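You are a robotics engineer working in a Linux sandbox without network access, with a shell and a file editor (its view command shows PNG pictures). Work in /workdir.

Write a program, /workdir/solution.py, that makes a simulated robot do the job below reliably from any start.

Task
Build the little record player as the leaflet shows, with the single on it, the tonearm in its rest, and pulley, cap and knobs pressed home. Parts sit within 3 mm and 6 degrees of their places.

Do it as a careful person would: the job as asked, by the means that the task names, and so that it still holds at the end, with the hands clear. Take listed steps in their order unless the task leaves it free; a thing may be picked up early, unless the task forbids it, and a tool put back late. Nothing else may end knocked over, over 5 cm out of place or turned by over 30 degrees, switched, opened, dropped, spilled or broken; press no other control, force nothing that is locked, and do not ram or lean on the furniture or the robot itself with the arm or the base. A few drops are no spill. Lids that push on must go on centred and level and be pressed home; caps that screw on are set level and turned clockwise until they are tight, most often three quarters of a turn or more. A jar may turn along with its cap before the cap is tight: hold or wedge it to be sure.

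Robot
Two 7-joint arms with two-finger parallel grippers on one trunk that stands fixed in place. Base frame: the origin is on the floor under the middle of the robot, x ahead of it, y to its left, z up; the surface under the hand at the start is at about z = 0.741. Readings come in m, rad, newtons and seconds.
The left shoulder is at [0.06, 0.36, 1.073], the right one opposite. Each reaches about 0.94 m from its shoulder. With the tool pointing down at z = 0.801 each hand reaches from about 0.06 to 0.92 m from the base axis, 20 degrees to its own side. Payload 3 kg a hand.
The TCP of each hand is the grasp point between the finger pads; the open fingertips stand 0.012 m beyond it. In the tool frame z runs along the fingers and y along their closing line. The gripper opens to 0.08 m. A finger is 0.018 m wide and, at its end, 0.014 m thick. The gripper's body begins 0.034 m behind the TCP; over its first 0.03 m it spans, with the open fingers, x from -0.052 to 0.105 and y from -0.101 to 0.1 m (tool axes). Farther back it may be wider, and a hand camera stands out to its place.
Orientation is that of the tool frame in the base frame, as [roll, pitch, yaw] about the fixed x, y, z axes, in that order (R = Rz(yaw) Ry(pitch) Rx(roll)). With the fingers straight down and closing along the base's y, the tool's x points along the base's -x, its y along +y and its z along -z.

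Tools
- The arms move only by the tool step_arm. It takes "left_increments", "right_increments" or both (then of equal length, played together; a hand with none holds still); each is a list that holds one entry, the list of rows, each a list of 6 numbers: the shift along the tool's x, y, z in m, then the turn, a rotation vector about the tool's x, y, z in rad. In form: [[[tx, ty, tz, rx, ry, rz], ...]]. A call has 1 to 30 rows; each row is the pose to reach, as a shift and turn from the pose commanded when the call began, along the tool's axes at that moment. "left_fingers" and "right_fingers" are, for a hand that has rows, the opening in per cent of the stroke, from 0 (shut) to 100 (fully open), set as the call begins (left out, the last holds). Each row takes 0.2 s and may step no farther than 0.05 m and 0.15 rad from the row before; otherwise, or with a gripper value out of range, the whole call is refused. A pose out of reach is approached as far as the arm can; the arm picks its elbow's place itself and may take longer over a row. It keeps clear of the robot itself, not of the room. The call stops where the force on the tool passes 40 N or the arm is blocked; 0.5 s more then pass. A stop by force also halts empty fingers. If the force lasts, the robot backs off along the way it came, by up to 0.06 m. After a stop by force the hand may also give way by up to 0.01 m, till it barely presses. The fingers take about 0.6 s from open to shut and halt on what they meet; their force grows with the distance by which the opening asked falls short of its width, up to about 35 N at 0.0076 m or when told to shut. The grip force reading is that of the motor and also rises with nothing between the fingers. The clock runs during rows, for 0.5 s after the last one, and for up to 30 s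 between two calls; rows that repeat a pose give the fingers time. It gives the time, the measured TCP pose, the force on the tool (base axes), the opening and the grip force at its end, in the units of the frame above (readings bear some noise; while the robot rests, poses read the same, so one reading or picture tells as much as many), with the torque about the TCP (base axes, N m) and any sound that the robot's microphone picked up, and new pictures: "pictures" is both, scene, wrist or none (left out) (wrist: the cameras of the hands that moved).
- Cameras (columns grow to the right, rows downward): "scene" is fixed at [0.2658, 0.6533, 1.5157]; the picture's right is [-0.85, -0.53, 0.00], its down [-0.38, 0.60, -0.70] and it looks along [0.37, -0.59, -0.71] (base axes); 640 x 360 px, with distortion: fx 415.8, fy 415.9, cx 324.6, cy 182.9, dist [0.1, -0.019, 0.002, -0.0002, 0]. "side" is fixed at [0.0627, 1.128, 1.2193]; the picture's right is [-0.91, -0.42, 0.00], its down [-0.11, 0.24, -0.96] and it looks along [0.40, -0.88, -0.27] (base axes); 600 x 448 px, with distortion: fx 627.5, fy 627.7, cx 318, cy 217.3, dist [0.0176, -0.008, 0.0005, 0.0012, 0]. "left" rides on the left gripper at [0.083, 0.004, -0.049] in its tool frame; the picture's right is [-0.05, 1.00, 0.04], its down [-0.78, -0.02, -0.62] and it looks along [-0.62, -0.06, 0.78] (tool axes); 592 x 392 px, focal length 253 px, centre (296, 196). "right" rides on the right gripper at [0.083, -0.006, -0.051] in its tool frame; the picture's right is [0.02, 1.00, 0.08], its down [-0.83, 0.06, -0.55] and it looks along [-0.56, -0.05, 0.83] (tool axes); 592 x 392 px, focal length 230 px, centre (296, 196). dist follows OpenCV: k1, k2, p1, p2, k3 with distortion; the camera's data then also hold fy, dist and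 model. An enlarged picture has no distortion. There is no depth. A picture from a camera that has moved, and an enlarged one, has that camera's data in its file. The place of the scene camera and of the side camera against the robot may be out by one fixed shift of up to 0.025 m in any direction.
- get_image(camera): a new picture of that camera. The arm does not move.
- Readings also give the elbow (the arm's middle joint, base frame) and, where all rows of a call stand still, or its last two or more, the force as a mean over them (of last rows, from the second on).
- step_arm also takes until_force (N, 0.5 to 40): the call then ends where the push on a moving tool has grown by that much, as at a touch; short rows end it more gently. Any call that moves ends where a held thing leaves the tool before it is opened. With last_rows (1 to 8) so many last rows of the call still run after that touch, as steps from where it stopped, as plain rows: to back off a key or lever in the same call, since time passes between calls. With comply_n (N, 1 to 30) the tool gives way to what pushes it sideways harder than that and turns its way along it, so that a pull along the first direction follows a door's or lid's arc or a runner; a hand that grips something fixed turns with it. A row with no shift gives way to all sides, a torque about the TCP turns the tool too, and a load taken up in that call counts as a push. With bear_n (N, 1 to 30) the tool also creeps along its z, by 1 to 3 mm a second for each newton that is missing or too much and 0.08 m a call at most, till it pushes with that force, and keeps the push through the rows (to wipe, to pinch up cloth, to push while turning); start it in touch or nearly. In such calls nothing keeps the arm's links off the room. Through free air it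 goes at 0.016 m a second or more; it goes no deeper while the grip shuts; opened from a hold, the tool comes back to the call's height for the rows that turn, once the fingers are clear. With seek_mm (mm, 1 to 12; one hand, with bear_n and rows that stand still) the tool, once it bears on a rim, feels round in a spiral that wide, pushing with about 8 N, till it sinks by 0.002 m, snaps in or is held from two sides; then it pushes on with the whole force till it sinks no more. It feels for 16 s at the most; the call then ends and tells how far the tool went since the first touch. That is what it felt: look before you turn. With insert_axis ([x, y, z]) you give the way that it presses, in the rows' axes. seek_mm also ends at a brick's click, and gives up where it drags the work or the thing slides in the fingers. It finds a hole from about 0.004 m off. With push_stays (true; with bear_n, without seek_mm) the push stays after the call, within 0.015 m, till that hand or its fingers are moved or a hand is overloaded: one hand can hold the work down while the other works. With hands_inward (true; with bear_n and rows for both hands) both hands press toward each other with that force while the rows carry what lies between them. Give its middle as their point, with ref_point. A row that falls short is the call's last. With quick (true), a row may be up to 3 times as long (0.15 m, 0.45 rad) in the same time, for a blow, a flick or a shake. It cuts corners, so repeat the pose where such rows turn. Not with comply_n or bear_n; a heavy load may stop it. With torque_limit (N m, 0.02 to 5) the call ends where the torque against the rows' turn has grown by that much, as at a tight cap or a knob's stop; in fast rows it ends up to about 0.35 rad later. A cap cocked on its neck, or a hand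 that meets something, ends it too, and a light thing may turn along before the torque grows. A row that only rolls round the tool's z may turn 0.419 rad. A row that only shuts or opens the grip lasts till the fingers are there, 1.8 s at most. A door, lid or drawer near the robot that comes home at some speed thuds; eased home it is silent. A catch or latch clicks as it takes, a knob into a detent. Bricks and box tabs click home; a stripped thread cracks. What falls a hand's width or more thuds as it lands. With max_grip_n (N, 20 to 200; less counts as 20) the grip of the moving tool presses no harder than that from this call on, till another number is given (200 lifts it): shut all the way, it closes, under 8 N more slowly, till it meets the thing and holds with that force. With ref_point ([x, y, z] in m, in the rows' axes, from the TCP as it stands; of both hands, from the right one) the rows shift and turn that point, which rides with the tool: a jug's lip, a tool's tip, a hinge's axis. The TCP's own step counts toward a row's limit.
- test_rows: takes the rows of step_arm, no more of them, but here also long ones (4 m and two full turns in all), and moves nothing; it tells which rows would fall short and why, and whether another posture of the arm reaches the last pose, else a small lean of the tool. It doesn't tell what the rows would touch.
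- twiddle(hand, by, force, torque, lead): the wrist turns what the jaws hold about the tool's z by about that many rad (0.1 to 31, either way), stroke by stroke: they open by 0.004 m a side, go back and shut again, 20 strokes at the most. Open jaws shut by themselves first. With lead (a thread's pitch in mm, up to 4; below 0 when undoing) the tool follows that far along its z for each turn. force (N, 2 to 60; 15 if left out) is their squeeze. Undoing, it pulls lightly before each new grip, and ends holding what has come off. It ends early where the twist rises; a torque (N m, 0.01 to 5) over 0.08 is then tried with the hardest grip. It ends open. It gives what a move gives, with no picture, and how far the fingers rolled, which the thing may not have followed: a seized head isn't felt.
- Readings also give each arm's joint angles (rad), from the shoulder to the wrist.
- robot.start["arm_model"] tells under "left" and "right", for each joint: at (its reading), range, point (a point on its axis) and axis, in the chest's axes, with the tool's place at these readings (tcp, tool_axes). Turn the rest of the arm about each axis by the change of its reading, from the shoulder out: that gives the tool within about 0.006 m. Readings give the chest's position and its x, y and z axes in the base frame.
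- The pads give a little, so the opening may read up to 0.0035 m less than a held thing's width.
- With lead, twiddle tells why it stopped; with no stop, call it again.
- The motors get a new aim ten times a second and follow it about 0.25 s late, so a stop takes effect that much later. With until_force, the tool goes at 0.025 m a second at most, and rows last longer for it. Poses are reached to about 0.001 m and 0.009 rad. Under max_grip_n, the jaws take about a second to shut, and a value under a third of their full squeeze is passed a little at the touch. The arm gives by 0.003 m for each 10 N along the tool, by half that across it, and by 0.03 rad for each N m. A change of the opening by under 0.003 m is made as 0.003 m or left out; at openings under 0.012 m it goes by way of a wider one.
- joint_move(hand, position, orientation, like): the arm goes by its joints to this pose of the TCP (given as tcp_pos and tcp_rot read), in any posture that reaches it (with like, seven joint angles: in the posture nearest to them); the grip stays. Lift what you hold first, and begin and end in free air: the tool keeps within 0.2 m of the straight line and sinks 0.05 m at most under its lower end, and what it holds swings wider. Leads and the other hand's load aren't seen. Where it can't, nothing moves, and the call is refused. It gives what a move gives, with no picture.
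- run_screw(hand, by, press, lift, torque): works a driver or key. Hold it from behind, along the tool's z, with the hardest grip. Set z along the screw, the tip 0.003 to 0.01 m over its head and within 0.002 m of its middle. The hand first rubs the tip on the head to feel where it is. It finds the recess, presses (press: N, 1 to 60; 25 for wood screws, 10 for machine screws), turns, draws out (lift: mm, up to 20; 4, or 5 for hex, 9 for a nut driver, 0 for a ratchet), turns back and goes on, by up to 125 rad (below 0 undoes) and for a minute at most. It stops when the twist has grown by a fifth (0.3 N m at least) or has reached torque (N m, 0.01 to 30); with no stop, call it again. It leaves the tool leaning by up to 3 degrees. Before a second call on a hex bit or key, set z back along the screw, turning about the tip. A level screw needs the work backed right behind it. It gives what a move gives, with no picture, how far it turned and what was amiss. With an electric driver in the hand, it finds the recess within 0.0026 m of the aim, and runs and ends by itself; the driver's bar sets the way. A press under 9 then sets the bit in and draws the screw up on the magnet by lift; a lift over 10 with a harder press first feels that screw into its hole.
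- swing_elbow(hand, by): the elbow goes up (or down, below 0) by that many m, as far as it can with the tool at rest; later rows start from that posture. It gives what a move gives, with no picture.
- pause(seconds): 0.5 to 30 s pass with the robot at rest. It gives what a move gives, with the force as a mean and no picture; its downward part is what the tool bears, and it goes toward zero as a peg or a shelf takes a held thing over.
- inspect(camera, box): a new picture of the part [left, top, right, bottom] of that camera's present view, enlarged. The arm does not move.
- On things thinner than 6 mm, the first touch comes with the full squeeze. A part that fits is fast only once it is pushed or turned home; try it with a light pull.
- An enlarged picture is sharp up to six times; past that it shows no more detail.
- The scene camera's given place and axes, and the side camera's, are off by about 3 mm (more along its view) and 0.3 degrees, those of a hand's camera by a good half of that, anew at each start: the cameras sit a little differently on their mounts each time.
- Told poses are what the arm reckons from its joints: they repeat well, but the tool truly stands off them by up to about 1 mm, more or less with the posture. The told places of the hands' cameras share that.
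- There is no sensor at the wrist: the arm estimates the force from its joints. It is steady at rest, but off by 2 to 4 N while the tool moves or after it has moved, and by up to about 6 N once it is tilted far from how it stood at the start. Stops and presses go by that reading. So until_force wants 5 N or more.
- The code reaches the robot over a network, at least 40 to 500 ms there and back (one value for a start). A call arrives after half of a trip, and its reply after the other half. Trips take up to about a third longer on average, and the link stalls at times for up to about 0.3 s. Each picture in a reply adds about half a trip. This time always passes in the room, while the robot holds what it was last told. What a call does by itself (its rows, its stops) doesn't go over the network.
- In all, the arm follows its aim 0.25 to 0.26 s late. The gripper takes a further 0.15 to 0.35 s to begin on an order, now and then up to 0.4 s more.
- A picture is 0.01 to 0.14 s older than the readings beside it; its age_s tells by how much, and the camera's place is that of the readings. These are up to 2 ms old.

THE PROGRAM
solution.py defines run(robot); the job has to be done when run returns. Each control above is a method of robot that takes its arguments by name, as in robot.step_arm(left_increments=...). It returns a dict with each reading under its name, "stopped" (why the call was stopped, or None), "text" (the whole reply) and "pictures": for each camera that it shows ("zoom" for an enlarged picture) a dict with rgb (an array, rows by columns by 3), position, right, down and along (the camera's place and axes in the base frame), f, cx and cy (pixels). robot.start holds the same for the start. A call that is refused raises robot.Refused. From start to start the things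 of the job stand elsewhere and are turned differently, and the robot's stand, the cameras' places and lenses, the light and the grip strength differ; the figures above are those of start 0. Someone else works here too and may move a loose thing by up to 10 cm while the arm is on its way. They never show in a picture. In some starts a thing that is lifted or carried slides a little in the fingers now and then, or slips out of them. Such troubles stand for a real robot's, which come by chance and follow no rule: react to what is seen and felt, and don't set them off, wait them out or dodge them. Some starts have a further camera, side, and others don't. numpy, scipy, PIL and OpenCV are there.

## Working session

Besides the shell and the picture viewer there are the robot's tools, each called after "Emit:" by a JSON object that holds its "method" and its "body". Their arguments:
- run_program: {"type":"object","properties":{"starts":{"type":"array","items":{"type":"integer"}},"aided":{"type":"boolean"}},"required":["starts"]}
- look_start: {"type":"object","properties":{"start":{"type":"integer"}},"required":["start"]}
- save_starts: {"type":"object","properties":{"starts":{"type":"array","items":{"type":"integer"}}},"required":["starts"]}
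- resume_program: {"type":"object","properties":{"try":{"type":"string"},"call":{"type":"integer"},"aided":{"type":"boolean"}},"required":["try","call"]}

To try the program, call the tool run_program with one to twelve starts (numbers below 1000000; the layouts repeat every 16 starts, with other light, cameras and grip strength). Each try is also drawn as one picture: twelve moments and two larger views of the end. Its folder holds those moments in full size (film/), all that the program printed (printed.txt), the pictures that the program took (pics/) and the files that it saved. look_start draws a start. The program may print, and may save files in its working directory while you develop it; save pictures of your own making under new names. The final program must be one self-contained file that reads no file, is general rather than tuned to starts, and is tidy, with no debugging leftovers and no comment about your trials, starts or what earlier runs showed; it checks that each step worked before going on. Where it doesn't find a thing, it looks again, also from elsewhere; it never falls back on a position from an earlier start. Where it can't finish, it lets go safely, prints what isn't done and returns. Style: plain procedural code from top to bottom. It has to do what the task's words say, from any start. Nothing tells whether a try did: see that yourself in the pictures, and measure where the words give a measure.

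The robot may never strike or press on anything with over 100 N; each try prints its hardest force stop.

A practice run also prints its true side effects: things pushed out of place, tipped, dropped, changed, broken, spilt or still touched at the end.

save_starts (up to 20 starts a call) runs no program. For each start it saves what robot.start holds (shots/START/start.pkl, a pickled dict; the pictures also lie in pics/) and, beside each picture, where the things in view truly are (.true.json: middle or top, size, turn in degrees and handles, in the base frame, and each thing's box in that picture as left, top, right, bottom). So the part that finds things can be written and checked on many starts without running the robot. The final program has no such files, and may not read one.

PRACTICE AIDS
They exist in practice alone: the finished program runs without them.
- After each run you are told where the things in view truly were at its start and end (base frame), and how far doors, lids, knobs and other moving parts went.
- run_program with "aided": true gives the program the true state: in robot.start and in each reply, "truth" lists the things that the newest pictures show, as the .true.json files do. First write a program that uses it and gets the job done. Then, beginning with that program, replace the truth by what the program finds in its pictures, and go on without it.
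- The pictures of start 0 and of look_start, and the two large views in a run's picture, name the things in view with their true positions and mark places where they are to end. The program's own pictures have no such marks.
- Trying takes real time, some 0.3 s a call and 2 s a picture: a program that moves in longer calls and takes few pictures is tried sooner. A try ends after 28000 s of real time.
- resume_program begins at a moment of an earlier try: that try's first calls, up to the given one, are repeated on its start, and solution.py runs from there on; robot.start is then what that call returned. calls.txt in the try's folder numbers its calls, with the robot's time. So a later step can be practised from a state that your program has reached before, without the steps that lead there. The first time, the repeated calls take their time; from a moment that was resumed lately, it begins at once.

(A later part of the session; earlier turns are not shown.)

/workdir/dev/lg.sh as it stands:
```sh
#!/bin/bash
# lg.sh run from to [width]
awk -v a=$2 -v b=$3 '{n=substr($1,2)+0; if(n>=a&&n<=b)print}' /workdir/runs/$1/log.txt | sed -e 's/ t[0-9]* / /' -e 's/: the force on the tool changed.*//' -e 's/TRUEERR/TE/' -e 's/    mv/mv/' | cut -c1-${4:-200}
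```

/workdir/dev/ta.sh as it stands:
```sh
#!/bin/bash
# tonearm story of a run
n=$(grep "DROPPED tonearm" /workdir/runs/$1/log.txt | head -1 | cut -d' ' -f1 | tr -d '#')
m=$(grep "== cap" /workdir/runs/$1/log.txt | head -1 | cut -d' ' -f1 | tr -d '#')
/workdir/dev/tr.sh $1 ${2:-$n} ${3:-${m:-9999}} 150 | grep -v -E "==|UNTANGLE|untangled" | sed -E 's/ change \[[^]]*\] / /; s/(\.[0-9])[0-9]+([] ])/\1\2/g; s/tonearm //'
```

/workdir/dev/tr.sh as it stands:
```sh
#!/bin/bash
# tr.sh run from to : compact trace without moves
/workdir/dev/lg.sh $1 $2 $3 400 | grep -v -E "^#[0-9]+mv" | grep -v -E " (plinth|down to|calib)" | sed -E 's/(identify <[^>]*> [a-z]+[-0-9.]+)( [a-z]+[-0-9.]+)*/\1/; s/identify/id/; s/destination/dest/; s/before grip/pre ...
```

Emit:
{"method": "run_program", "body": {"starts": [132,135,138], "aided": true}}

```text
start 132: the program ran to its end; ended at 2328 s after 993 calls; force stops 0; side effects: none; picture: runs/033_start132/film.png
truly, at the start (base frame, m): record player plinth middle [0.671, 0.003, 0.803], turned -91.0 degrees; idler wheel middle [0.486, -0.018, 0.76], turned 64.0 degrees; white bearing ring middle [0.549, 0.206, 0.759], turned -160.0 degrees; spoked platter middle [0.68, 0.324, 0.763], turned 178.0 degrees; yellow single adaptor middle [0.512, 0.187, 0.762], turned -34.0 degrees; vinyl single middle [0.678, -0.28, 0.79], turned -83.0 degrees; arm pillar middle [0.559, -0.219, 0.77], turned -138.0 degrees; red arm rest middle [0.458, -0.171, 0.765], turned 129.0 degrees; tonearm middle [0.509, 0.017, 0.778], turned 179.0 degrees; brass counterweight middle [0.63, -0.174, 0.762], turned 42.0 degrees; motor pulley middle [0.569, 0.302, 0.762], turned -12.0 degrees; steel pivot cap middle [0.554, -0.308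, 0.763], turned 154.0 degrees; cream knob middle [0.495, -0.159, 0.763], turned -79.0 degrees; cream knob middle [0.609, -0.385, 0.763], turned -66.0 degrees; record player project board middle [0.627, -0.004, 0.77], turned -91.0 degrees
truly, at the end (base frame, m): record player plinth middle [0.671, 0.003, 0.803], turned -91.0 degrees; idler wheel middle [0.739, -0.029, 0.812], turned 152.0 degrees; white bearing ring middle [0.672, 0.04, 0.802], turned -161.0 degrees; spoked platter middle [0.672, 0.04, 0.814], turned 178.0 degrees; yellow single adaptor middle [0.672, 0.041, 0.827], turned -36.0 degrees; vinyl single middle [0.671, 0.041, 0.822], turned -91.0 degrees; arm pillar middle [0.731, -0.098, 0.813], turned -152.0 degrees; red arm rest middle [0.646, -0.097, 0.818], turned 89.0 degrees; tonearm middle [0.678, -0.102, 0.836], turned -91.0 degrees; brass counterweight middle [0.764, -0.099, 0.843], turned 29.0 degrees; motor pulley middle [0.741, -0.05, 0.811], turned 178.0 degrees; steel pivot cap middle [0.637, -0.298, 0.763], turned -121.0 degrees; cream knob middle [0.592, 0.118, 0.809], turned -82.0 degrees; cream knob middle [0.589, -0.045, 0.809], turned -51.0 degrees
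FAILED cap 789
JUDGE tonearm [-0.2 -0 -2.3] t0 y0.0; cap [201 -91.1 -86.6] t88 y0
calls 993 pics 365 real 2820 cpu 453
Not done, these parts are not in their seats: cap

start 135: the program ran to its end; ended at 1045 s after 555 calls; force stops 0; side effects: none; picture: runs/033_start135/film.png
truly, at the start (base frame, m): record player plinth middle [0.616, 0.059, 0.791], turned -92.0 degrees; idler wheel middle [0.533, 0.352, 0.747], turned 115.0 degrees; white bearing ring middle [0.525, 0.463, 0.746], turned -6.0 degrees; spoked platter middle [0.679, 0.304, 0.75], turned 175.0 degrees; yellow single adaptor middle [0.472, 0.262, 0.748], turned -95.0 degrees; vinyl single middle [0.634, -0.231, 0.778], turned 74.0 degrees; arm pillar middle [0.72, -0.181, 0.757], turned 78.0 degrees; red arm rest middle [0.435, -0.053, 0.762], turned -3.0 degrees; tonearm middle [0.468, 0.086, 0.766], turned 177.0 degrees; brass counterweight middle [0.495, -0.114, 0.749], turned -123.0 degrees; motor pulley middle [0.533, 0.405, 0.749], turned -1.0 degrees; steel pivot cap middle [0.679, -0.14, 0.75], turned -14.0 degrees; cream knob middle [0.565, -0.118, 0.75], turned -78.0 degrees; cream knob middle [0.484, -0.178, 0.75], turned 92.0 degrees; record player project board middle [0.592, 0.059, 0.757], turned -93.0 degrees; record player leaflet middle [0.906, 0.195, 0.865], turned -96.0 degrees
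truly, at the end (base frame, m): record player plinth middle [0.616, 0.059, 0.791], turned -92.0 degrees; idler wheel middle [0.686, 0.025, 0.801], turned 113.0 degrees; white bearing ring middle [0.618, 0.1, 0.791], turned -8.0 degrees; spoked platter middle [0.618, 0.099, 0.803], turned 178.0 degrees; yellow single adaptor middle [0.618, 0.099, 0.817], turned -98.0 degrees; vinyl single middle [0.618, 0.1, 0.812], turned 77.0 degrees; arm pillar middle [0.677, -0.048, 0.802], turned 75.0 degrees; red arm rest middle [0.587, -0.045, 0.807], turned 87.0 degrees; tonearm middle [0.621, -0.051, 0.827], turned -93.0 degrees; brass counterweight middle [0.71, -0.05, 0.834], turned -125.0 degrees; motor pulley middle [0.688, 0.002, 0.8], turned -92.0 degrees; steel pivot cap middle [0.677, -0.048, 0.839], turned -16.0 degrees; cream knob middle [0.535, 0.183, 0.798], turned -171.0 degrees; cream knob middle [0.528, 0.011, 0.798], turned 105.0 degrees
JUDGE all tight
calls 555 pics 190 real 1378 cpu 145
The record player is built.

start 138: the program ran to its end; ended at 1253 s after 631 calls; force stops 0; side effects: none; picture: runs/033_start138/film.png
truly, at the start (base frame, m): record player plinth middle [0.538, -0.177, 0.796], turned -108.0 degrees; idler wheel middle [0.387, 0.218, 0.753], turned 64.0 degrees; white bearing ring middle [0.406, 0.071, 0.753], turned 14.0 degrees; spoked platter middle [0.539, 0.101, 0.757], turned 90.0 degrees; yellow single adaptor middle [0.429, 0.012, 0.756], turned 95.0 degrees; vinyl single middle [0.536, -0.435, 0.783], turned -94.0 degrees; arm pillar middle [0.376, -0.519, 0.764], turned -162.0 degrees; red arm rest middle [0.317, -0.334, 0.759], turned -134.0 degrees; tonearm middle [0.394, -0.129, 0.772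], turned 174.0 degrees; brass counterweight middle [0.416, -0.565, 0.747], turned 22.0 degrees; motor pulley middle [0.44, 0.218, 0.756], turned 30.0 degrees; steel pivot cap middle [0.622, -0.405, 0.757], turned -57.0 degrees; cream knob middle [0.44, -0.436, 0.757], turned 114.0 degrees; cream knob middle [0.472, -0.551, 0.752], turned -44.0 degrees; record player project board middle [0.509, -0.159, 0.764], turned -96.0 degrees; record player leaflet middle [0.9, -0.135, 0.865], turned -97.0 degrees
truly, at the end (base frame, m): record player plinth middle [0.538, -0.177, 0.796], turned -108.0 degrees; idler wheel middle [0.593, -0.226, 0.805], turned -46.0 degrees; white bearing ring middle [0.55, -0.141, 0.796], turned 10.0 degrees; spoked platter middle [0.55, -0.141, 0.807], turned 87.0 degrees; yellow single adaptor middle [0.55, -0.141, 0.82], turned 91.0 degrees; vinyl single middle [0.55, -0.141, 0.815], turned -111.0 degrees; arm pillar middle [0.565, -0.289, 0.806], turned -165.0 degrees; red arm rest middle [0.486, -0.263, 0.811], turned -109.0 degrees; tonearm middle [0.514, -0.277, 0.829], turned -109.0 degrees; brass counterweight middle [0.595, -0.3, 0.836], turned 25.0 degrees; motor pulley middle [0.589, -0.247, 0.805], turned -50.0 degrees; steel pivot cap middle [0.565, -0.289, 0.841], turned -60.0 degrees; cream knob middle [0.497, -0.045, 0.802], turned 110.0 degrees; cream knob middle [0.447, -0.198, 0.802], turned -69.0 degrees; folded purple t-shirt middle [0.623, 0.734, 0.77], turned -94.0 degrees; folded purple t-shirt middle [0.629, 0.727, 0.749], turned -97.0 degrees
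JUDGE tonearm [-1 -0.6 -2.1] t0 y-1.0
calls 631 pics 212 real 1695 cpu 241
The record player is built.
```

```bash
cd /workdir && for r in 132 138; do echo "--- $r"; dev/ta.sh 033_start$r | grep -v -E " pre |JUDGE" | awk '{if($2=="id"){last=$0;n++}else{if(last)print last, "x" n; last="";n=0; print}}' | sed -E 's/ TE \[[^]]*\]//; s/held \[[^]]*\]/held/' | cut -c1-70 | head -24 | paste -sd'|' ; done; grep calibrated runs/033_start135/log.txt | awk '{print $NF}'; n=$(grep "DROPPED cap" runs/033_start132/log.txt | cut -d' ' -f1 | tr -d '#'); dev/tr.sh 033_start132 $n $((n+50)) 80 | head -24
```

```text
--- 132
#395 DROPPED <535 -37.1 821 y89 t162>|#395 LOST <535 -37.1 821 y89 t162>|#406 id <547 -37.4 766 y178 t89.9> tone0.5 tilt 90 x2|#406 grip 30.9 left <538 99.3 769 y-2 t170> 0.0326|#414 held [-2.4 -1.8 -2.8] tilt 90|#414 dest 23.8 <505 324 773 y60 t172> False|#416 held [0.5 1.5 0.4] tilt 92|#416 dest 22.6 <505 323 772 y60 t171> False|#425 id <630 268 766 y-120 t91.2> tone0.5 tilt 90 x1|#425 grip 20.4 left <666 269 770 y-120 t147> 0.0188|#432 held [-0.2 1.4 -0.4] tilt 90|#432 dest 14.6 <604 287 783 y60 t128> False|#435 held [0.6 -8.5 0.9] tilt 6|#435 dest 14.3 <604 286 784 y60 t128> False|#444 id <630 269 762 y60 t1.1> tone0.7 tilt 1 x1|#444 grip 5.9 left <630 269 769 y-30 t172> 0.0326|#451 held [-0.2 0.3 -0.1] tilt 1|#451 dest 5.6 <730 -98.0 839 y179 t171> True|#453 held [-0.1 0.4 0.0] tilt 1|#453 dest 2.6 <730 -97.9 840 y179 t172> True|#456 MET at 20 rise 21.7|#469 id <554 -307 764 y0 t0.2> cap0.6 tilt 0 x2|#469 grip cap 4.0 right <554 -307 770 y60 t179> 0.0292
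--- 138
#395 DROPPED <405 -161 807 y84 t168>|#395 LOST <405 -161 807 y84 t168>|#402 id <407 -183 765 y174 t57.9> tone0.5 tilt 57 x1|#402 grip 40.7 left <412 -137 774 y-98 t156> 0.0132|#410 held [-1.6 -2.8 0.3] tilt 53|#410 dest 22.9 <541 133 766 y-60 t170> False|#412 held [2.4 0.6 0.4] tilt 85|#412 dest 22.4 <542 132 766 y-60 t170> False|#421 id <565 91.2 759 y-150 t91.1> tone0.5 tilt 90 x1|#421 grip 20.1 left <597 74.0 765 y-150 t147> 0.0187|#428 held [-0.4 1.4 -0.1] tilt 90|#428 dest 14.3 <552 118 777 y30 t128> False|#431 held [0.2 -2.4 1.6] tilt 6|#431 dest 13.4 <551 119 777 y30 t128> False|#440 id <565 90.8 756 y29 t1.7> tone0.7 tilt 1 x1|#440 grip 4.4 right <565 91.0 764 y119 t178> 0.0323|#448 held [0.9 0.6 -0.4] tilt 1|#448 dest 2.8 <565 -288 832 y-19 t178> True|#450 held [0.4 0.3 -0.0] tilt 1|#450 dest 1.7 <566 -289 832 y-19 t178> True|#453 MET at 22 rise 21.4|#455 SEEK [-1.1 1.3 0.6]|#467 id <621 -404 758 y0 t0.3> cap0.6 tilt 0 x2|#467 grip cap 4.0 right <621 -404 764 y105 t179> 0.029
0.999
#481 DROPPED cap <632 -236 828 y60 t179>
#481 LOST <632 -236 828 y60 t179>
#488 id <639 -253 753 y125 t90.7> cap0.09 TE [1.9 42.2 -9.8] tilt 90
#492 id <634 -257 763 y117 t91.8> cap0.06 TE [-3.5 38.7 0.2] tilt 90
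#492 SEARCH 1 0 ['cap']
#496 blob 1.99 <639 -294 767 y-0 t0.0>
#500 id <640 -296 764 y-31 t89.1> cap0.39 TE [2 -0.4 1] tilt 90
#504 id <639 -290 746 y-21 t5.9> pull0.21 TE [-101 -240 -64.6] tilt 0
#504 blob 1.56 <626 -156 767 y-0 t0.0>
#508 id <627 -167 768 y177 t22.6> cap0.51 TE [-10.3 129 5.6] tilt 90
#508 blob 1.38 <794 -468 757 y-0 t0.0>
#512 id <793 -472 760 y136 t98.4> knob0.19 TE [184 -87.6 -3] tilt 0
#512 blob 1.04 <755 -0.8 810 y-0 t0.0>
#519 id <766 -17.4 827 y179 t81.5> pill0.27 TE [35 80.6 14.1] tilt 0
#519 blob 0.965 <614 -107 810 y-0 t0.0>
#525 id <603 -114 794 y91 t89.2> pill0.38 TE [-128 -16.4 -18.2] tilt 0
#529 id <619 -100 787 y-76 t89.0> pill0.22 TE [-112 -2.3 -25.2] tilt 0
#529 SEARCH 1 1 ['cap']
```

```bash
cd /workdir && ls src dev && wc -l src/*.py && cat src/60_find.py
```

```text
dev:
ba0.py
base0.py
build.py
data.py
e1.py
e2.py
e3.py
e4.py
e5.py
e6.py
e7.py
ed.py
ev.py
hooks.py
lg.sh
m0.py
meas1.py
meas2.py
meas3.py
met.py
mk_arm.py
mk_lost.py
mont.py
off.py
pads.py
par.sh
rep.py
res.py
short.py
slips.py
t_ag.py
t_arm.py
t_arm2.py
t_arm3.py
t_bada.py
t_big.py
t_blob.py
t_cal.py
t_cap.py
t_choose.py
t_col.py
t_flip.py
t_id.py
t_lost.py
t_map.py
t_mc.py
t_mca.py
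t_nb.py
t_nb2.py
t_nogrip.py
t_nudge.py
t_patch.py
t_pins.py
t_plan.py
t_prise.py
t_rest.py
t_rod.py
t_small.py
t_wide.py
ta.sh
tr.sh
ts.sh
v0.py
x_at.py
x_drop.py
x_dropn.py
x_err.py
x_hold.py
x_perch.py
x_prise.py
x_single.py
x_wall.py

src:
10_shapes.py
20_map.py
30_vision.py
40_arms.py
50_camera.py
60_find.py
70_plan.py
80_handle.py
85_single.py
90_job.py
  241 src/10_shapes.py
   46 src/20_map.py
  195 src/30_vision.py
  201 src/40_arms.py
   99 src/50_camera.py
  407 src/60_find.py
  252 src/70_plan.py
  178 src/80_handle.py
   87 src/85_single.py
  123 src/90_job.py
 1829 total


# ---------------------------------------------------------------- finding things

def patch(centre, x, y):
    """The corners of a level rectangle with these half sides."""
    return centre + lattice((-x, x), (-y, y), [0])


def scan(kind, views, centre, yaws, half, cell, heights=None):
    """The best match for a large, level thing within half of centre, as (score, pose)."""
    guesses = [(kind, frame(centre, yawed(yaw))) for yaw in yaws]
    scores, shares = sum(sweep(view, guesses, half, cell, heights) for view in views)
    scores /= np.maximum(shares, 0.6 * len(views))
    which, *shift = np.unravel_index(scores.argmax(), scores.shape)
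    return scores.max(), shifted(guesses[which][1], np.r_[np.array(shift) - round(half / cell), 0] * cell)


def sightings(robot, hand):
    """Pictures of the plinth from many sides and distances, each with the pose that it shows."""
    plinth, solid, seen = the('plinth')['pose'], widened(height_map(), 0.02), []
    for swing, lean, distance in ((0, 0.15, 0.36), (0, 0.1, 0.18), (1.2, 0.3, 0.18), (1.2, -0.2, 0.34),
                                  (-1.2, -0.2, 0.34), (-1.2, -0.1, 0.19), (-2.4, 0.2, 0.18), (-2.4, 0.75, 0.34)):
        axes = pointing(bearing(hand, plinth[:3, 3]) + SIDES[hand] * swing, lean)
        goal = eye_at(hand, plinth[:3, 3] - distance * axes @ unit(np.array([-0.42, 0, 1])), axes)
        if strain(hand, goal) > 50 or sunk(solid, placed(goal, hand_points(0.08))) > -0.01:
            continue
        travel(robot, hand, goal)
        view = snap(robot, hand, placed(plinth, patch(0, 0.16, 0.125)))
        poses = [scan('plinth', [view], plinth[:3, 3] + rise * UP, [heading(plinth)], 0.03, 0.003)[1]
                 for rise in (-0.01, 0, 0.01)]
        score, pose = best_fit('plinth', poses, [view], 0.008, (0.02, 0.02, 0.02, 0.01, 0.01, 0.05))
        log('calib', hand, swing, lean, distance, pose, agreement('plinth', pose, [view]))  #D
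        dev_draw('cal', [view], [('plinth', pose)], None)  #D
        seen.append((score, {**view, 'blurs': {}}, pose))
    return [(view, pose) for score, view, pose in seen if score > max(0.35, 0.75 * max(map(first, seen)))]


def calibrate(seen):
    """Works out the plinth's pose, the kit's scale and the errors of the cameras' mounts from the sightings."""
    plinth, marks = the('plinth'), lattice((-100, 100), (-70, 70), [0])

    def unpacked(x):
        corrections = {hand: frame(error[:3], turn(error[3:])) for hand, error in zip(SIDES, x[5:].reshape(2, 6))}
        return plinth['pose'] @ frame(x[:3], yawed(x[3])), WORLD['scale'] * (1 + x[4]), corrections

    def errors(x):
        pose, scale, corrections = unpacked(x)
        misses = [np.cross(placed(relative(view['pose'] @ corrections[view['hand']], pose), scale * marks),
                           unit(placed(relative(view['pose'], shown), WORLD['scale'] * marks))) for view, shown in seen]
        return np.r_[np.ravel(misses) / 0.0005, x[5:] / np.tile([0.002, 0.002, 0.004, 0.004, 0.004, 0.004], 2)]

    if any(sum(view['hand'] == hand for view, _ in seen) < 4 for hand in SIDES):
        return False
    result = least_squares(errors, np.zeros(17), x_scale=0.001, loss='soft_l1')
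    log('calibrated', (result.x[5:] * 1000).round(1), 'worst', np.abs(result.fun).max(), *unpacked(result.x)[:1], unpacked(result.x)[1] * 1000)  #D
    if np.abs(result.fun).max() > 8:
        return False
    plinth['pose'], WORLD['scale'], corrections = unpacked(result.x)
    for hand in SIDES:
        WORLD['camera'][hand]['correction'] = corrections[hand]
    return True


def sight_plinth(robot, centre):
    """The plinth's rough pose from high over a spot, or None."""
    for attempt, shift in enumerate((0, 0.2, -0.2, 0)):
        spot = centre + [0, shift, 0]
        views = look_at(robot, patch(spot, 0.25, 0.4), 0.42, attempt)
        _, pose = scan('plinth', views[:1], spot, circling(120), 0.35, 0.005)
        pose = fit('plinth', pose, views[:1], 0.012, (0.02, 0.02, 0.03, 0, 0, 0.1))
        log('plinth', pose, agreement('plinth', pose, views[:1]))  #D
        if agreement('plinth', pose, views[:1]) > 0.3:
            return pose
    return None


def find_bench(robot):
    """Finds the plinth, calibrates both cameras on it, and finds the board under it and the leaflet behind it."""
    for _ in range(3):
        pose = sight_plinth(robot, np.array([0.6, 0, WORLD['table'] + 0.055]))
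        if pose is None:
            return False
        WORLD['things'] = [{'kind': 'plinth', 'pose': pose}]
        if calibrate([sighting for hand in SIDES for sighting in sightings(robot, hand)]):
            break
    else:
        return False
    plinth = the('plinth')['pose']
    centre = plinth[:3, 3] - 46 * WORLD['scale'] * UP
    WORLD['table'] = centre[2] - 10 * WORLD['scale']
    heights, views = height_map(), []
    for hand, side in SIDES.items():
        travel(robot, hand, eye_at(hand, centre + [-0.14, 0.15 * side, 0.45], pointing(0, 0.2)))
        views.append(snap(robot, hand, patch(centre, 0.3, 0.55)))
    _, pose = scan('board', views, centre, heading(plinth) + np.arange(-0.7, 0.7, 0.015), 0.2, 0.005, heights)
    pose = fit('board', pose, views, 0.008, (0.02, 0.02, 0, 0, 0, 0.05), heights)
    log('board', pose, agreement('board', pose, views, heights))  #D
    WORLD['things'].append({'kind': 'board', 'pose': pose})
    felt = placed(pose, lattice(np.linspace(-0.35, 0.35, 60), np.linspace(-0.13, 0.13, 20), [0]))
    for view in views:
        tones = sample(view['rgb'], project(view, felt))[in_sight(view, felt, heights)]
        WORLD['camera'][view['hand']]['grey'] = np.median(tones, 0) + 1
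    behind = np.r_[placed(plinth, [-0.13, 0.22, 0])[:2], WORLD['table']]
    yaws = heading(plinth) + np.arange(-0.6, 0.6, 0.025)
    pages = [(*scan(kind, views, behind, yaws, 0.18, 0.005, heights), kind) for kind in LEAFLETS]
    score, place, kind = max(pages, key=first)
    log(kind, score, place)  #D
    if score > 0.3:
        WORLD['things'].append({'kind': kind, 'pose': place})
    return agreement('board', pose, views, heights) > 0.25


def blob_contrast(view, grid, seen, cell):
    """How far the colour at each spot differs from all that is seen round it, at any of the small parts' sizes."""
    opponents = np.float32([[0.58, 2, 1.1], [0.58, -2, 1.1], [0.58, 0, -2.2]])
    image, best = sample(blurred(view, 1.0), project(view, grid)) @ opponents, 0
    weights = np.dstack([seen + np.float32(1e-4)] * 3)
    filling = cv2.GaussianBlur(image * weights, (0, 0), 12) / cv2.GaussianBlur(weights, (0, 0), 12)
    image = np.where(seen[..., None], image, filling)
    for radius in np.array([0.0065, 0.01, 0.015, 0.022]) / cell:
        soft = cv2.GaussianBlur(image, (0, 0), 0.22 * radius)
        way = unit(soft - cv2.GaussianBlur(image, (0, 0), 0.8 * radius))
        ring = [np.roll(soft, shift, (0, 1)) for shift in np.rint(radius * around(12)[:, :2]).astype(int)]
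        best = np.maximum(best, np.min([((soft - other) * way).sum(2) for other in ring], 0))
    return best * seen


def blobs(views, centre, level):
    """Spots round centre where a small part may lie with its middle this high over the ground, as (score, pose)."""
    cell, heights = 0.0015, height_map()
    xs, ys = np.arange(-0.17, 0.17, cell), np.arange(-0.24, 0.24, cell)
    grid = centre + np.dstack(np.meshgrid(xs, ys, [0.0], indexing='ij'))
    grid[..., 2] = cv2.morphologyEx(height_at(heights, grid), cv2.MORPH_OPEN, np.ones((31, 31), np.uint8)) + level
    total, count = 0, 0
    for view in views:
        seen = in_sight(view, grid, heights)
        contrast = cv2.dilate(blob_contrast(view, grid, seen, cell), np.ones((7, 7), np.uint8))
        total, count = total + np.log1p(contrast / 10) * seen, count + seen
    scores = cv2.GaussianBlur(total / (count + 0.2), (0, 0), 2)
    peaks = np.argwhere((scores == cv2.dilate(scores, np.ones((19, 19), np.uint8))) & (scores > 1.0))
    for kinds, doubt in ((('platter', 'single'), 0.5), (LEAFLETS, 9)):
        bare = height_map(*(thing for thing in WORLD['things'] if thing['kind'] in kinds))
        scores -= doubt * (height_at(widened(heights - bare, 0.006), grid) > 0)
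    return [(scores[i, j], frame(grid[i, j])) for i, j in peaks if scores[i, j] > 1.0]


def attitudes(kind, pose):
    """The ways a small part can lie, or those close to a large part's rough pose."""
    if kind == 'rest':
        return [yawed(a) @ turn(tip) for tip in ((0, 0, 0), (np.pi / 2, 0, 0), (0, np.pi / 2, 0)) for a in circling(24)]
    if kind in COLOURS:
        tips = (0, 1), (0.35, 8), (0.72, 16), (np.pi / 2, 24), (np.pi, 1)
        return [yawed(a) @ turn([0, tip, 0]) for tip, count in tips for a in circling(count)]
    if kind == 'tonearm':
        return [yawed(heading(pose) + a) @ turn([tip, 0, 0]) for a in (-0.04, -0.02, 0, 0.02, 0.04)
                for tip in (-0.1, -0.05, 0, 0.05, 0.1, 0.15)]
    tips = np.vstack([0 * UP, 0.1 * around(6), 0.22 * around(10), 0.38 * around(16)])
    return [turn(tip) @ yawed(heading(pose)) for tip in tips]


def matches(views, guesses, cell, heights):
    """Outlines, given as (kind, pose) over one spot, shifted to where each fits best, with the likeliest first."""
    maps = [sweep(view, guesses, 30 * cell, cell, heights, guesses[0][0] == 'tonearm') for view in views]
    maps = [scores / np.maximum(shares, 0.6) for scores, shares in maps]
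    rays = [(guesses[0][1] - view['pose'])[:3, 3] for view in views]
    best, shifts = np.full(len(guesses), -np.inf), np.zeros((len(guesses), 3))
    for rise in np.arange(-0.018, 0.025, 0.002) * max(1000 * cell, 1):
        scores = sum(np.roll(one, np.rint(rise * ray[:2] / ray[2] / cell).astype(int), (1, 2))
                     for one, ray in zip(maps, rays)).reshape(len(guesses), -1)
        better = scores.max(1) > best
        shifts[better, :2] = (np.c_[np.unravel_index(scores[better].argmax(1), (61, 61))] - 30) * cell
        shifts[better, 2], best[better] = rise, scores[better].max(1)
    return [(guesses[k][0], shifted(guesses[k][1], shifts[k])) for k in np.argsort(-best)]


def tumbled(views, spot, results, heights):
    """The likeliest poses of a large part that may have fallen: its axis is sought, its turn, and its axis again."""
    kind, results = results[0][1], list(results)
    middle = frame([0, -0.06 * (kind == 'tonearm'), 0])
    if kind == 'tonearm':
        axes = [(-0.03, a, (tip, 0, 0)) for a in np.linspace(-0.6, 0.6, 41) for tip in np.linspace(-0.5, 0.5, 13)]
        axes += [(-0.03, a, (0, roll, 0)) for a in np.linspace(-0.6, 0.6, 41) for roll in circling(4)[1:]]
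        turns = [(0, a, (0, roll, 0)) for a in circling(2) for roll in circling(16)]
        finer = [(0, a, (tip, 0, 0)) for a in np.linspace(-0.1, 0.1, 13) for tip in np.linspace(-0.18, 0.18, 13)]
    else:
        tips = np.vstack([0.11 * k * around(1 + 5 * k) for k in range(6)])
        axes = [(rise, 0, tip) for rise in (0, -0.026, -0.013, 0.013, 0.026) for tip in tips]
        turns = [(0, a, (0, 0, 0)) for a in circling(30, 2 * np.pi / 3)]
        finer = [(0, 0, tip / 4) for tip in tips]
    start = frame(placed(spot, middle[:3, 3]), yawed(heading(spot)))
    for changes, cell in ((axes, 0.0025), (turns, 0.0018), (finer, 0.0012), (turns, 0.0012)):
        guesses = [(kind, start @ frame(rise * UP, yawed(a) @ turn(tip)) @ np.linalg.inv(middle))
                   for rise, a, tip in changes]
        ranked = [pose for _, pose in matches(views, guesses, cell, None if changes is axes else heights)]
        best_by_attitude = {tuple(np.rint(relative(spot, pose)[:3, :3]).ravel()): pose for pose in ranked[:7:-1]}
        for pose in ranked[:8] + list(best_by_attitude.values()):
            pose = fit(kind, pose, views, 0.005, (0.006,) * 3 + (0.1,) * 3, heights)
            results.append(judged(kind, pose, views, heights))
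        results.sort(key=first, reverse=True)
        start = results[0][2] @ middle
    return [pose for _, _, pose in results[:2]]


def identify(views, spot, kinds, heights):
    """Which of these kinds lies at a spot and how, as (score, kind, pose)."""
    cell = 0.0007 if kinds[0] in COLOURS else 0.0012
    guesses = [(kind, frame(spot[:3, 3], axes)) for kind in kinds for axes in attitudes(kind, spot)]
    ranked, results = matches(views, guesses, cell, heights), []
    for kind in kinds:
        poses = [pose for other, pose in ranked if other == kind]
        level, lying = ([pose for pose in poses if abs(tilt(pose) - tip) < 0.01] for tip in (0, np.pi / 2))
        for pose in level[:1] + lying[:2] + (poses[:2] if len(kinds) > 1 else poses[:6] + [spot]):
            pose = fit(kind, pose, views, 3 * cell, (0.004,) * 3 + (0.2,) * 3, heights)
            results.append(judged(kind, pose, views, heights))
    score, kind, pose = max(results, key=first)
    if kind in COLOURS:
        others = [upended(pose), frame(pose[:3, 3], yawed(heading(pose)))]
    else:
        others = tumbled(views, spot, results, heights) if score < 0.6 else []
    for pose in others:
        pose = fit(kind, pose, views, 0.002, (0.003,) * 3 + (0.1,) * 3, heights)
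        results.append(judged(kind, pose, views, heights))
    results.sort(key=lambda result: -result[0])  #D
    log('identify', results[0][2], *['%s%.2f' % (r[1][:4], r[0]) for r in results[:5]], dev_error(*results[0][1:]))  #D
    dev_draw('id', views, [results[0][1:]], heights)  #D
    return max(results, key=first)


def upended(pose):
    return pose @ frame(axes=turn([np.pi, 0, 0]))


def judged(kind, pose, views, heights):
    """A match as (score, kind, pose); a part is taken to lean or to stand on its head only where that shows clearly."""
    score = agreement(kind, pose, views, heights) - colour_misfit(kind, pose, views, heights)
    pose = upended(pose) if kind in EITHER_WAY_UP and pose[2, 2] < 0 else pose
    return score - 0.08 * (pose[2, 2] < -0.5) - min(0.1 * abs(np.sin(2 * tilt(pose))), 0.04), kind, pose


def examine(robot, spot, kinds, attempt=0, thing=None, margin=0.0):
    """The thing of one of these kinds at a spot, or None; if faint or partly out of view, it gets a second look."""
    small, before = kinds[0] in COLOURS, None
    for look in (attempt, attempt + 1):
        points = spot[:3, 3] + 0.028 * around(12) if small else extent({'kind': kinds[0], 'pose': spot})
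        points = np.vstack([points + shift for shift in margin * around(4)])
        views = look_at(robot, points, margin + (0.17 if small else 0.21), look, thing)
        if small and not thing:
            blot_out(views)
        score, kind, pose = identify(views, spot, kinds, height_map(thing, the('board')))
        at_seat = thing and apart(pose, seat_of(thing)) < 0.009 and (pose - seat_of(thing))[2, 3] > -0.004
        if score < (0.65 if small and not at_seat and claimed(pose, 0.009, thing) else 0.35):
            break
        found = {'kind': kind, 'pose': pose}
        framed = np.abs(extent(found) - np.clip(extent(found), points.min(0), points.max(0)))[:, :2].max() < 0.012
        confirmed = before == kind and np.linalg.norm((pose - spot)[:3, 2:] * [0.01, 1]) < 0.003
        if confirmed or (score > 0.53 and (framed or before)):
            return found
        before, spot, margin = kind, pose, 0.0
    return None


def small_lumps(own=None):
    """The pins, stands and small parts that are known already."""
    return [lump for thing in WORLD['things'] if thing is not own for lump in lumps(thing['kind'], thing['pose'])
            if len(lump) > 4 and np.ptp(lump[:, :2], axis=0).max() < 0.045]


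def claimed(pose, reach, own=None):
    return any(np.linalg.norm(lump[:, :2].mean(0) - pose[:2, 3]) < reach for lump in small_lumps(own))


def blot_out(views):
    """Masks what is small and known already, so that a part that lies against it stands out."""
    for view, lump in itertools.product(views, small_lumps()):
        cover(view, lump)


def missing():
    kinds = [kind for kind, _ in STEPS]
    for thing in WORLD['things']:
        if thing['kind'] in kinds:
            kinds.remove(thing['kind'])
    return kinds


def search_large(robot, surveys, attempt):
    """Looks closely at whatever may be a missing large part, first at the height where it usually lies."""
    for kind, levels, yaws in (('platter', (8, 34, 60, 84), circling(20, 2 * np.pi / 3)),
                               ('single', (30, 4, 52, 74), [0]), ('tonearm', (19, 48, 76), circling(144))):
        for group, least in ((levels[:1], 0.3), (levels, 0.2)):
            if kind not in missing():
                break
            heights = height_map(the('board'))
            leads = [scan(kind, views, centre + level * WORLD['scale'] * UP, yaws, 0.22, 0.0025, heights)
                     for views, centre in surveys for level in group]
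            log('leads', kind, np.round([lead[0] for lead in leads], 2))  #D
            for score, spot in sorted(leads, key=first, reverse=True)[:len(group)]:
                found = score > least and kind in missing() and examine(robot, spot, [kind], attempt)
                if found:
                    WORLD['things'].append(found)


def search_small(robot, surveys, attempt):
    """Looks closely at whatever may be a missing small part, till a number of spots have shown none."""
    leads, tried, patience = [], [], 5 + 2 * attempt
    for views, centre in surveys:
        blot_out(views)
        for score, spot in blobs(views, centre, 0.036 if attempt == 2 else 0.012):
            score -= 0.4 * sum(apart(spot, other) < 0.014 for other in WORLD['blanks'])
            leads.append((score - 3 * apart(spot, frame(centre)) * (len(surveys) == 1), spot))
    for score, spot in sorted(leads, key=first, reverse=True):
        if not patience or not set(missing()) & set(COLOURS):
            break
        if claimed(spot, 0.014 - 0.003 * attempt) or any(apart(spot, other) < 0.014 for other in tried):
            continue
        log('blob', score, spot)  #D
        tried.append(spot)
        beside = [thing['kind'] for thing in WORLD['things'] if apart(thing['pose'], spot) < 0.04]
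        found = examine(robot, spot, [kind for kind in COLOURS if kind in missing() or kind not in beside], attempt)
        if found and found['kind'] in missing() and not claimed(found['pose'], 0.009):
            WORLD['things'].append(found)
        else:
            WORLD['blanks'].append(spot)
            patience -= 1


def search(robot, centres, attempt):
    """Looks over the table round these spots for the parts that are missing."""
    log('SEARCH', len(centres), attempt, missing())  #D
    surveys = [(look_at(robot, patch(centre, 0.14, 0.21), 0.34, attempt), centre) for centre in centres]
    for views, centre in surveys: dev_draw('survey', views, [('ring', frame(centre))], None)  #D
    search_large(robot, surveys, attempt)
    search_small(robot, surveys, attempt)


def search_table(robot, attempt):
    spots = [(-0.36, -0.14), (-0.36, 0.08), (0, 0.08), (0, -0.14), (0.36, -0.14), (0.36, 0.08)]
    search(robot, placed(the('board')['pose'], (1 + 0.15 * attempt) * np.c_[spots, np.zeros(6)]), attempt)


def forget(thing):
    WORLD['things'] = [other for other in WORLD['things'] if other is not thing]


def locate(robot, thing, doubts):
    """Measures a part anew, searching for it if it is no longer where it was; tells whether it was found."""
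    kind, last = thing['kind'], thing['pose']
    looks = [(last, 0.0)] * 2 + [(seat_of(thing), 0.0)] * int(apart(last, seat_of(thing)) < 0.04)
    for attempt, (spot, margin) in enumerate(looks + [(last, 0.07)] * 2 * (kind not in COLOURS)):
        found = examine(robot, spot, [kind], attempt + doubts, thing, margin)
        if found:
            thing['pose'] = found['pose']
            return True
    forget(thing)
    for attempt, nearby in ((0, True), (1, True), (0, False), (2, True), (1, False), (2, False)):
        known = len(WORLD['things'])
        if nearby:
            search(robot, [np.r_[last[:2, 3], the('board')['pose'][2, 3]]], attempt)
        else:
            search_table(robot, attempt)
        for found in WORLD['things'][known:]:
            if found['kind'] == kind:
                forget(found)
                thing['pose'] = found['pose']
                WORLD['things'].append(thing)
                return True
    return False


def move_plinth(pose):
    """Notes a new pose of the plinth; what is mounted on it goes along."""
    change = pose @ np.linalg.inv(the('plinth')['pose'])
    for thing in WORLD['things']:
        if thing['kind'] == 'plinth' or thing.get('mounted'):
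            thing['pose'] = change @ thing['pose']


def snap_past_load(robot, hand, points):
    view, held = snap(robot, hand, points), WORLD['held']
    for lump in lumps(held['kind'], tool(hand) @ held['grip']) if held else ():
        cover(view, lump)
    return view


def plinth_in_place(robot, hand, thing):
    """Measures the plinth round a part that is in or over its seat; tells whether it is about where it was."""
    plinth, heights = the('plinth')['pose'], height_map(the('plinth'), WORLD['held'])
    views = [snap_past_load(robot, hand, patch(seat_of(thing)[:3, 3], 0.1, 0.1))]
    dragged = shifted(plinth, (thing['pose'] - seat_of(thing))[:3, 3] * [1, 1, 0])
    score, pose = best_fit('plinth', [plinth, dragged], views, 0.004, (0.004, 0.004, 0.0002, 0, 0, 0.01), heights)
    log('plinth', score, (pose - plinth)[:3, 3] * 1000, np.degrees(heading(pose) - heading(plinth)))  #D
    dev_draw('plinth', views, [('plinth', pose)], heights)  #D
    if score > 0.3:
        trust = 0.3 if WORLD['held'] and thing['kind'] == 'single' else 1
        move_plinth(blend(plinth, shifted(pose, (plinth - pose)[2, 3] * UP), trust))
    return score > 0.3


def refind_plinth(robot, hand):
    """Looks for the plinth from higher up."""
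    plinth = the('plinth')['pose']
    travel(robot, hand, eye_at(hand, plinth[:3, 3] + [-0.1, 0, 0.34], pointing(0, 0.1)))
    views = [snap_past_load(robot, hand, patch(plinth[:3, 3], 0.28, 0.28))]
    _, pose = scan('plinth', views, plinth[:3, 3], heading(plinth) + np.arange(-0.7, 0.7, 0.02), 0.14, 0.003)
    move_plinth(best_fit('plinth', [plinth, pose], views, 0.006, (0.01, 0.01, 0, 0, 0, 0.05))[1])
    log('REFIND', the('plinth')['pose'])  #D
```

```bash
cd /workdir && cat src/30_vision.py
```

```text
# ---------------------------------------------------------------- outlines in pictures

RAY_STEPS = np.array([0.4, 0.9, 1.6, 2.6, 4, 6, 8.5, 11.5, 15, 19, 24, 30, 38, 48, 60])


def within(solids, points):
    solid, hollow = np.zeros((2,) + points.shape[:-1], bool)
    for sort, a, b, *radii in solids:
        if sort == 'box':
            solid |= ((points > a + 0.06) & (points < b - 0.06)).all(-1)
            continue
        length = np.linalg.norm(b - a)
        height = (points - a) @ ((b - a) / length)
        out = np.sqrt(np.maximum(((points - a) ** 2).sum(-1) - height ** 2, 0))
        out -= radii[0] + (radii[1] - radii[0]) * height / length
        if sort == 'cone':
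            solid |= (height > 0) & (height < length) & (out < -0.06)
        else:
            hollow |= (height > -0.01) & (height < length + 0.01) & (out < 0.06)
    return solid & ~hollow


def outline(kind, pose, eye):
    """Edge and silhouette points of a thing that it does not hide itself, with their tangents, in its own frame."""
    model = SHAPES[kind]
    eye = (eye - pose[:3, 3]) @ pose[:3, :3] / WORLD['scale']
    strokes = [(model['points'], model['tangents'])]
    for sort, a, b, *radii in model['solids']:
        length = np.linalg.norm(b - a)
        if sort != 'cone' or length < 1.4:
            continue
        axis = (b - a) / length
        height = (eye - a) @ axis
        out = eye - a - height * axis
        cosine = (radii[0] + (radii[1] - radii[0]) * height / length) / (np.linalg.norm(out) + 1e-9)
        if abs(cosine) < 0.9:
            for way in (turn(axis * side * np.arccos(cosine)) @ unit(out) for side in (-1, 1)):
                strokes.append(along(a + radii[0] * way, b + radii[1] * way, model['gap']))
    points, tangents = map(np.vstack, zip(*strokes))
    rays = unit(eye - points)
    seen = ~within(model['solids'], points[:, None] + rays[:, None] * RAY_STEPS[:, None]).any(1)
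    seen &= np.abs((rays * tangents).sum(1)) < 0.97
    return WORLD['scale'] * points[seen], tangents[seen]


def project(view, points):
    local = (points - view['pose'][:3, 3]) @ view['pose'][:3, :3]
    return view['centre'] + view['f'] * local[..., :2] / np.maximum(local[..., 2:], 0.005)


def sample(image, spots):
    rows = spots.reshape(-1, spots.shape[-2], 2).astype(np.float32)
    values = cv2.remap(image, rows, None, cv2.INTER_LINEAR, borderMode=cv2.BORDER_REPLICATE)
    return values.reshape(spots.shape[:-1] + image.shape[2:])


def blurred(view, sigma):
    """The picture with its dark tones spread, so that edges in shadow count as well."""
    sigma = round(float(sigma), 1)
    if sigma not in view['blurs']:
        view['blurs'][sigma] = cv2.GaussianBlur(20 * cv2.sqrt(view['rgb'] + np.float32(12)), (0, 0), sigma)
    return view['blurs'][sigma]


def hidden(eye, points, heights):
    rays, blocked = unit(eye - points), False
    for step in RAY_STEPS[4:] / 1000:
        ahead = points + step * rays
        blocked = blocked | (height_at(heights, ahead) > ahead[..., 2] + 0.001)
    return blocked


def in_sight(view, points, heights):
    """Which points are in the picture, and neither behind the fingers nor behind a thing of the height map."""
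    seen = sample(view['open'], project(view, points)) > 250
    return seen if heights is None else seen & ~hidden(view['pose'][:3, 3], points, heights)


def drawn(view, kind, pose, heights):
    """A thing's visible outline: the points in its frame, and their spots and normals in the picture."""
    points, tangents = outline(kind, pose, view['pose'][:3, 3])
    seen = in_sight(view, placed(pose, points), heights)
    spots = project(view, placed(pose, points[seen]))
    ways = unit(project(view, placed(pose, points[seen] + 1e-4 * tangents[seen])) - spots)
    return points[seen], spots, ways[:, ::-1] * [-1, 1], seen.mean()


def edge_field(image):
    """Each pixel's edge direction as a doubled angle, with a length from 0 (plain) to 1 (a clear edge)."""
    dx, dy = (cv2.Scharr(image, cv2.CV_32F, *order, scale=1 / 32) for order in ((1, 0), (0, 1)))
    xx, xy, yy = (np.einsum('ijk,ijk->ij', a, b) for a, b in ((dx, dx), (dx, dy), (dy, dy)))
    grain = np.float32(2 + 4 * np.percentile((xx + yy)[::4, ::4], 40))
    contrast = 0.85 * (xx + yy) + 0.3 * cv2.GaussianBlur(xx + yy, (0, 0), 2.5) + grain
    return np.dstack([xx - yy, 2 * xy]) / contrast[..., None]


def agreement(kind, pose, views, heights=None):
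    """How well the pictures show this outline, from about 0 (by chance) to 1; edges of all directions count alike."""
    total, weight = 0.0, 0.0
    for view in views:
        _, spots, normals, share = drawn(view, kind, pose, heights)
        if len(spots) > 3:
            doubled = np.c_[normals[:, 0] ** 2 - normals[:, 1] ** 2, 2 * normals[:, 0] * normals[:, 1]]
            support = (sample(view['edges'], spots) * doubled).sum(1)
            total += share * np.average(support, weights=1.1 - doubled @ doubled.mean(0))
            weight += share
    return total / max(weight, 0.03 if kind in ('board', 'plinth') else 0.2 * len(views))


def nearest_edges(view, spots, normals, width):
    """For each spot, the clearest edge within width pixels along its normal, and how clear that is."""
    step = max(0.5, width / 12)
    sigma = max(0.8, 1.2 * step)
    offsets = np.arange(-np.ceil(width / step) - 2, np.ceil(width / step) + 2.1) * step
    beside = np.array([-1.8, 0, 1.8])[:, None, None] * sigma * (normals[:, ::-1] * [1, -1])[:, None, None]
    profile = sample(blurred(view, sigma), spots[:, None, None] + offsets[:, None] * normals[:, None, None] + beside)
    profile = profile.mean(1)
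    slope = np.linalg.norm(profile[:, 2:] - profile[:, :-2], axis=2) / (2 * step) * np.hypot(sigma, 0.7)
    before, here, after = slope[:, :-2], slope[:, 1:-1], slope[:, 2:]
    clear = here ** 2 / (here ** 2 + 25) * np.sqrt(here / (here.max(1, keepdims=True) + 1e-6))
    clear *= (here >= before) & (here > after)
    best = np.arange(len(spots)), (clear * np.exp(-1.5 * (offsets[2:-2] / width) ** 2)).argmax(1)
    fraction = np.clip(0.5 * (after - before)[best] / np.maximum((2 * here - before - after)[best], 1e-6), -1, 1)
    return spots + (offsets[2:-2][best[1]] + step * fraction)[:, None] * normals, clear[best]


def fit(kind, pose, views, reach, play, heights=None):
    """Moves an outline onto the pictures' edges from up to reach away.

    play tells how far the pose may be off: three shifts and three turns, in the base's axes.
    """
    change, stiffness = np.zeros(6), np.diag(np.maximum(play, 1e-6) ** -2.0)
    fitted = pose
    for span in np.geomspace(reach, 0.0006, 4 + int(reach > 0.0025) + 2 * int(reach > 0.006)):
        slopes, errors, weights = [], [], []
        for view in views:
            points, spots, normals, _ = drawn(view, kind, fitted, heights)
            if len(points) < 4:
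                continue
            points = placed(fitted, points)
            width = max(span * view['f'] / np.median((points - view['pose'][:3, 3]) @ view['pose'][:3, 2]), 2.0)
            found, clear = nearest_edges(view, spots, normals, width)
            motions = list(np.eye(3)) + [np.cross(axis, points - fitted[:3, 3]) for axis in np.eye(3)]
            moved = np.stack([project(view, points + 1e-6 * motion) - spots for motion in motions], 1) / 1e-6
            slopes.append((moved * normals[:, None]).sum(2) / (0.3 * width))
            errors.append(((spots - found) * normals).sum(1) / (0.3 * width))
            weights.append(0.2 * clear)
        if not slopes:
            break
        slopes, errors, weights, step = np.vstack(slopes), np.concatenate(errors), np.concatenate(weights), np.zeros(6)
        for power in (1, 1, 2, 2, 2, 2):
            trust = weights / (1 + (errors + slopes @ step) ** 2) ** power
            pull = slopes.T @ (trust * errors) + stiffness @ change
            step = -np.linalg.solve(slopes.T * trust @ slopes + stiffness, pull)
        change += step
        fitted = frame(pose[:3, 3] + change[:3], turn(change[3:]) @ pose[:3, :3])
    return fitted


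def best_fit(kind, poses, views, reach, play, heights=None):
    """The best of the fits from several poses, as (agreement, pose)."""
    poses = [fit(kind, pose, views, reach, play, heights) for pose in poses]
    return max(((agreement(kind, pose, views, heights), pose) for pose in poses), key=first)


def sweep(view, guesses, half, cell, heights=None, balanced=False):
    """Slides outlines, given as (kind, pose) over one spot, up to half to each side of it.

    Returns for each a map of its agreement by shift in x and y, and a map of the share of it that is in sight.
    If balanced, edges of all directions count alike.
    """
    eye, centre = view['pose'][:3, 3], guesses[0][1][:3, 3]
    stencils = []
    for kind, pose in guesses:
        points, tangents = outline(kind, pose, eye)
        ends = placed(pose, np.stack([points, points + 1e-4 * tangents])) - eye
        ends = ((eye + ends * (centre[2] - eye[2]) / ends[..., 2:] - centre) / cell)[..., :2]
        stencils.append((np.rint(ends[0]).astype(int), unit(ends[1] - ends[0])))
    margin = max(np.abs(spots).max() for spots, _ in stencils)
    steps = cell * np.arange(-round(half / cell) - margin, round(half / cell) + margin + 1)
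    grid = centre + np.dstack(np.meshgrid(steps, steps, [0.0], indexing='ij'))
    sigma = max(0.7, 0.8 * cell * view['f'] / np.linalg.norm(centre - eye))
    seen = in_sight(view, grid, heights).astype(np.float32)
    field = edge_field(sample(blurred(view, sigma), project(view, grid))) * seen[..., None]
    maps = []
    for spots, ways in stencils:
        stencil = np.zeros((2 * margin + 1, 2 * margin + 1, 3), np.float32)
        values = np.c_[ways[:, 0] ** 2 - ways[:, 1] ** 2, -2 * ways[:, 0] * ways[:, 1], np.ones(len(ways))]
        weights = 1.1 - balanced * values[:, :2] @ values[:, :2].mean(0)
        np.add.at(stencil, tuple((spots + margin).T), values * weights[:, None] / weights.sum())
        maps.append((cv2.matchTemplate(field, stencil[..., :2].copy(), cv2.TM_CCORR),
                     cv2.matchTemplate(seen, stencil[..., 2].copy(), cv2.TM_CCORR)))
    return np.array(maps).swapaxes(0, 1)
```

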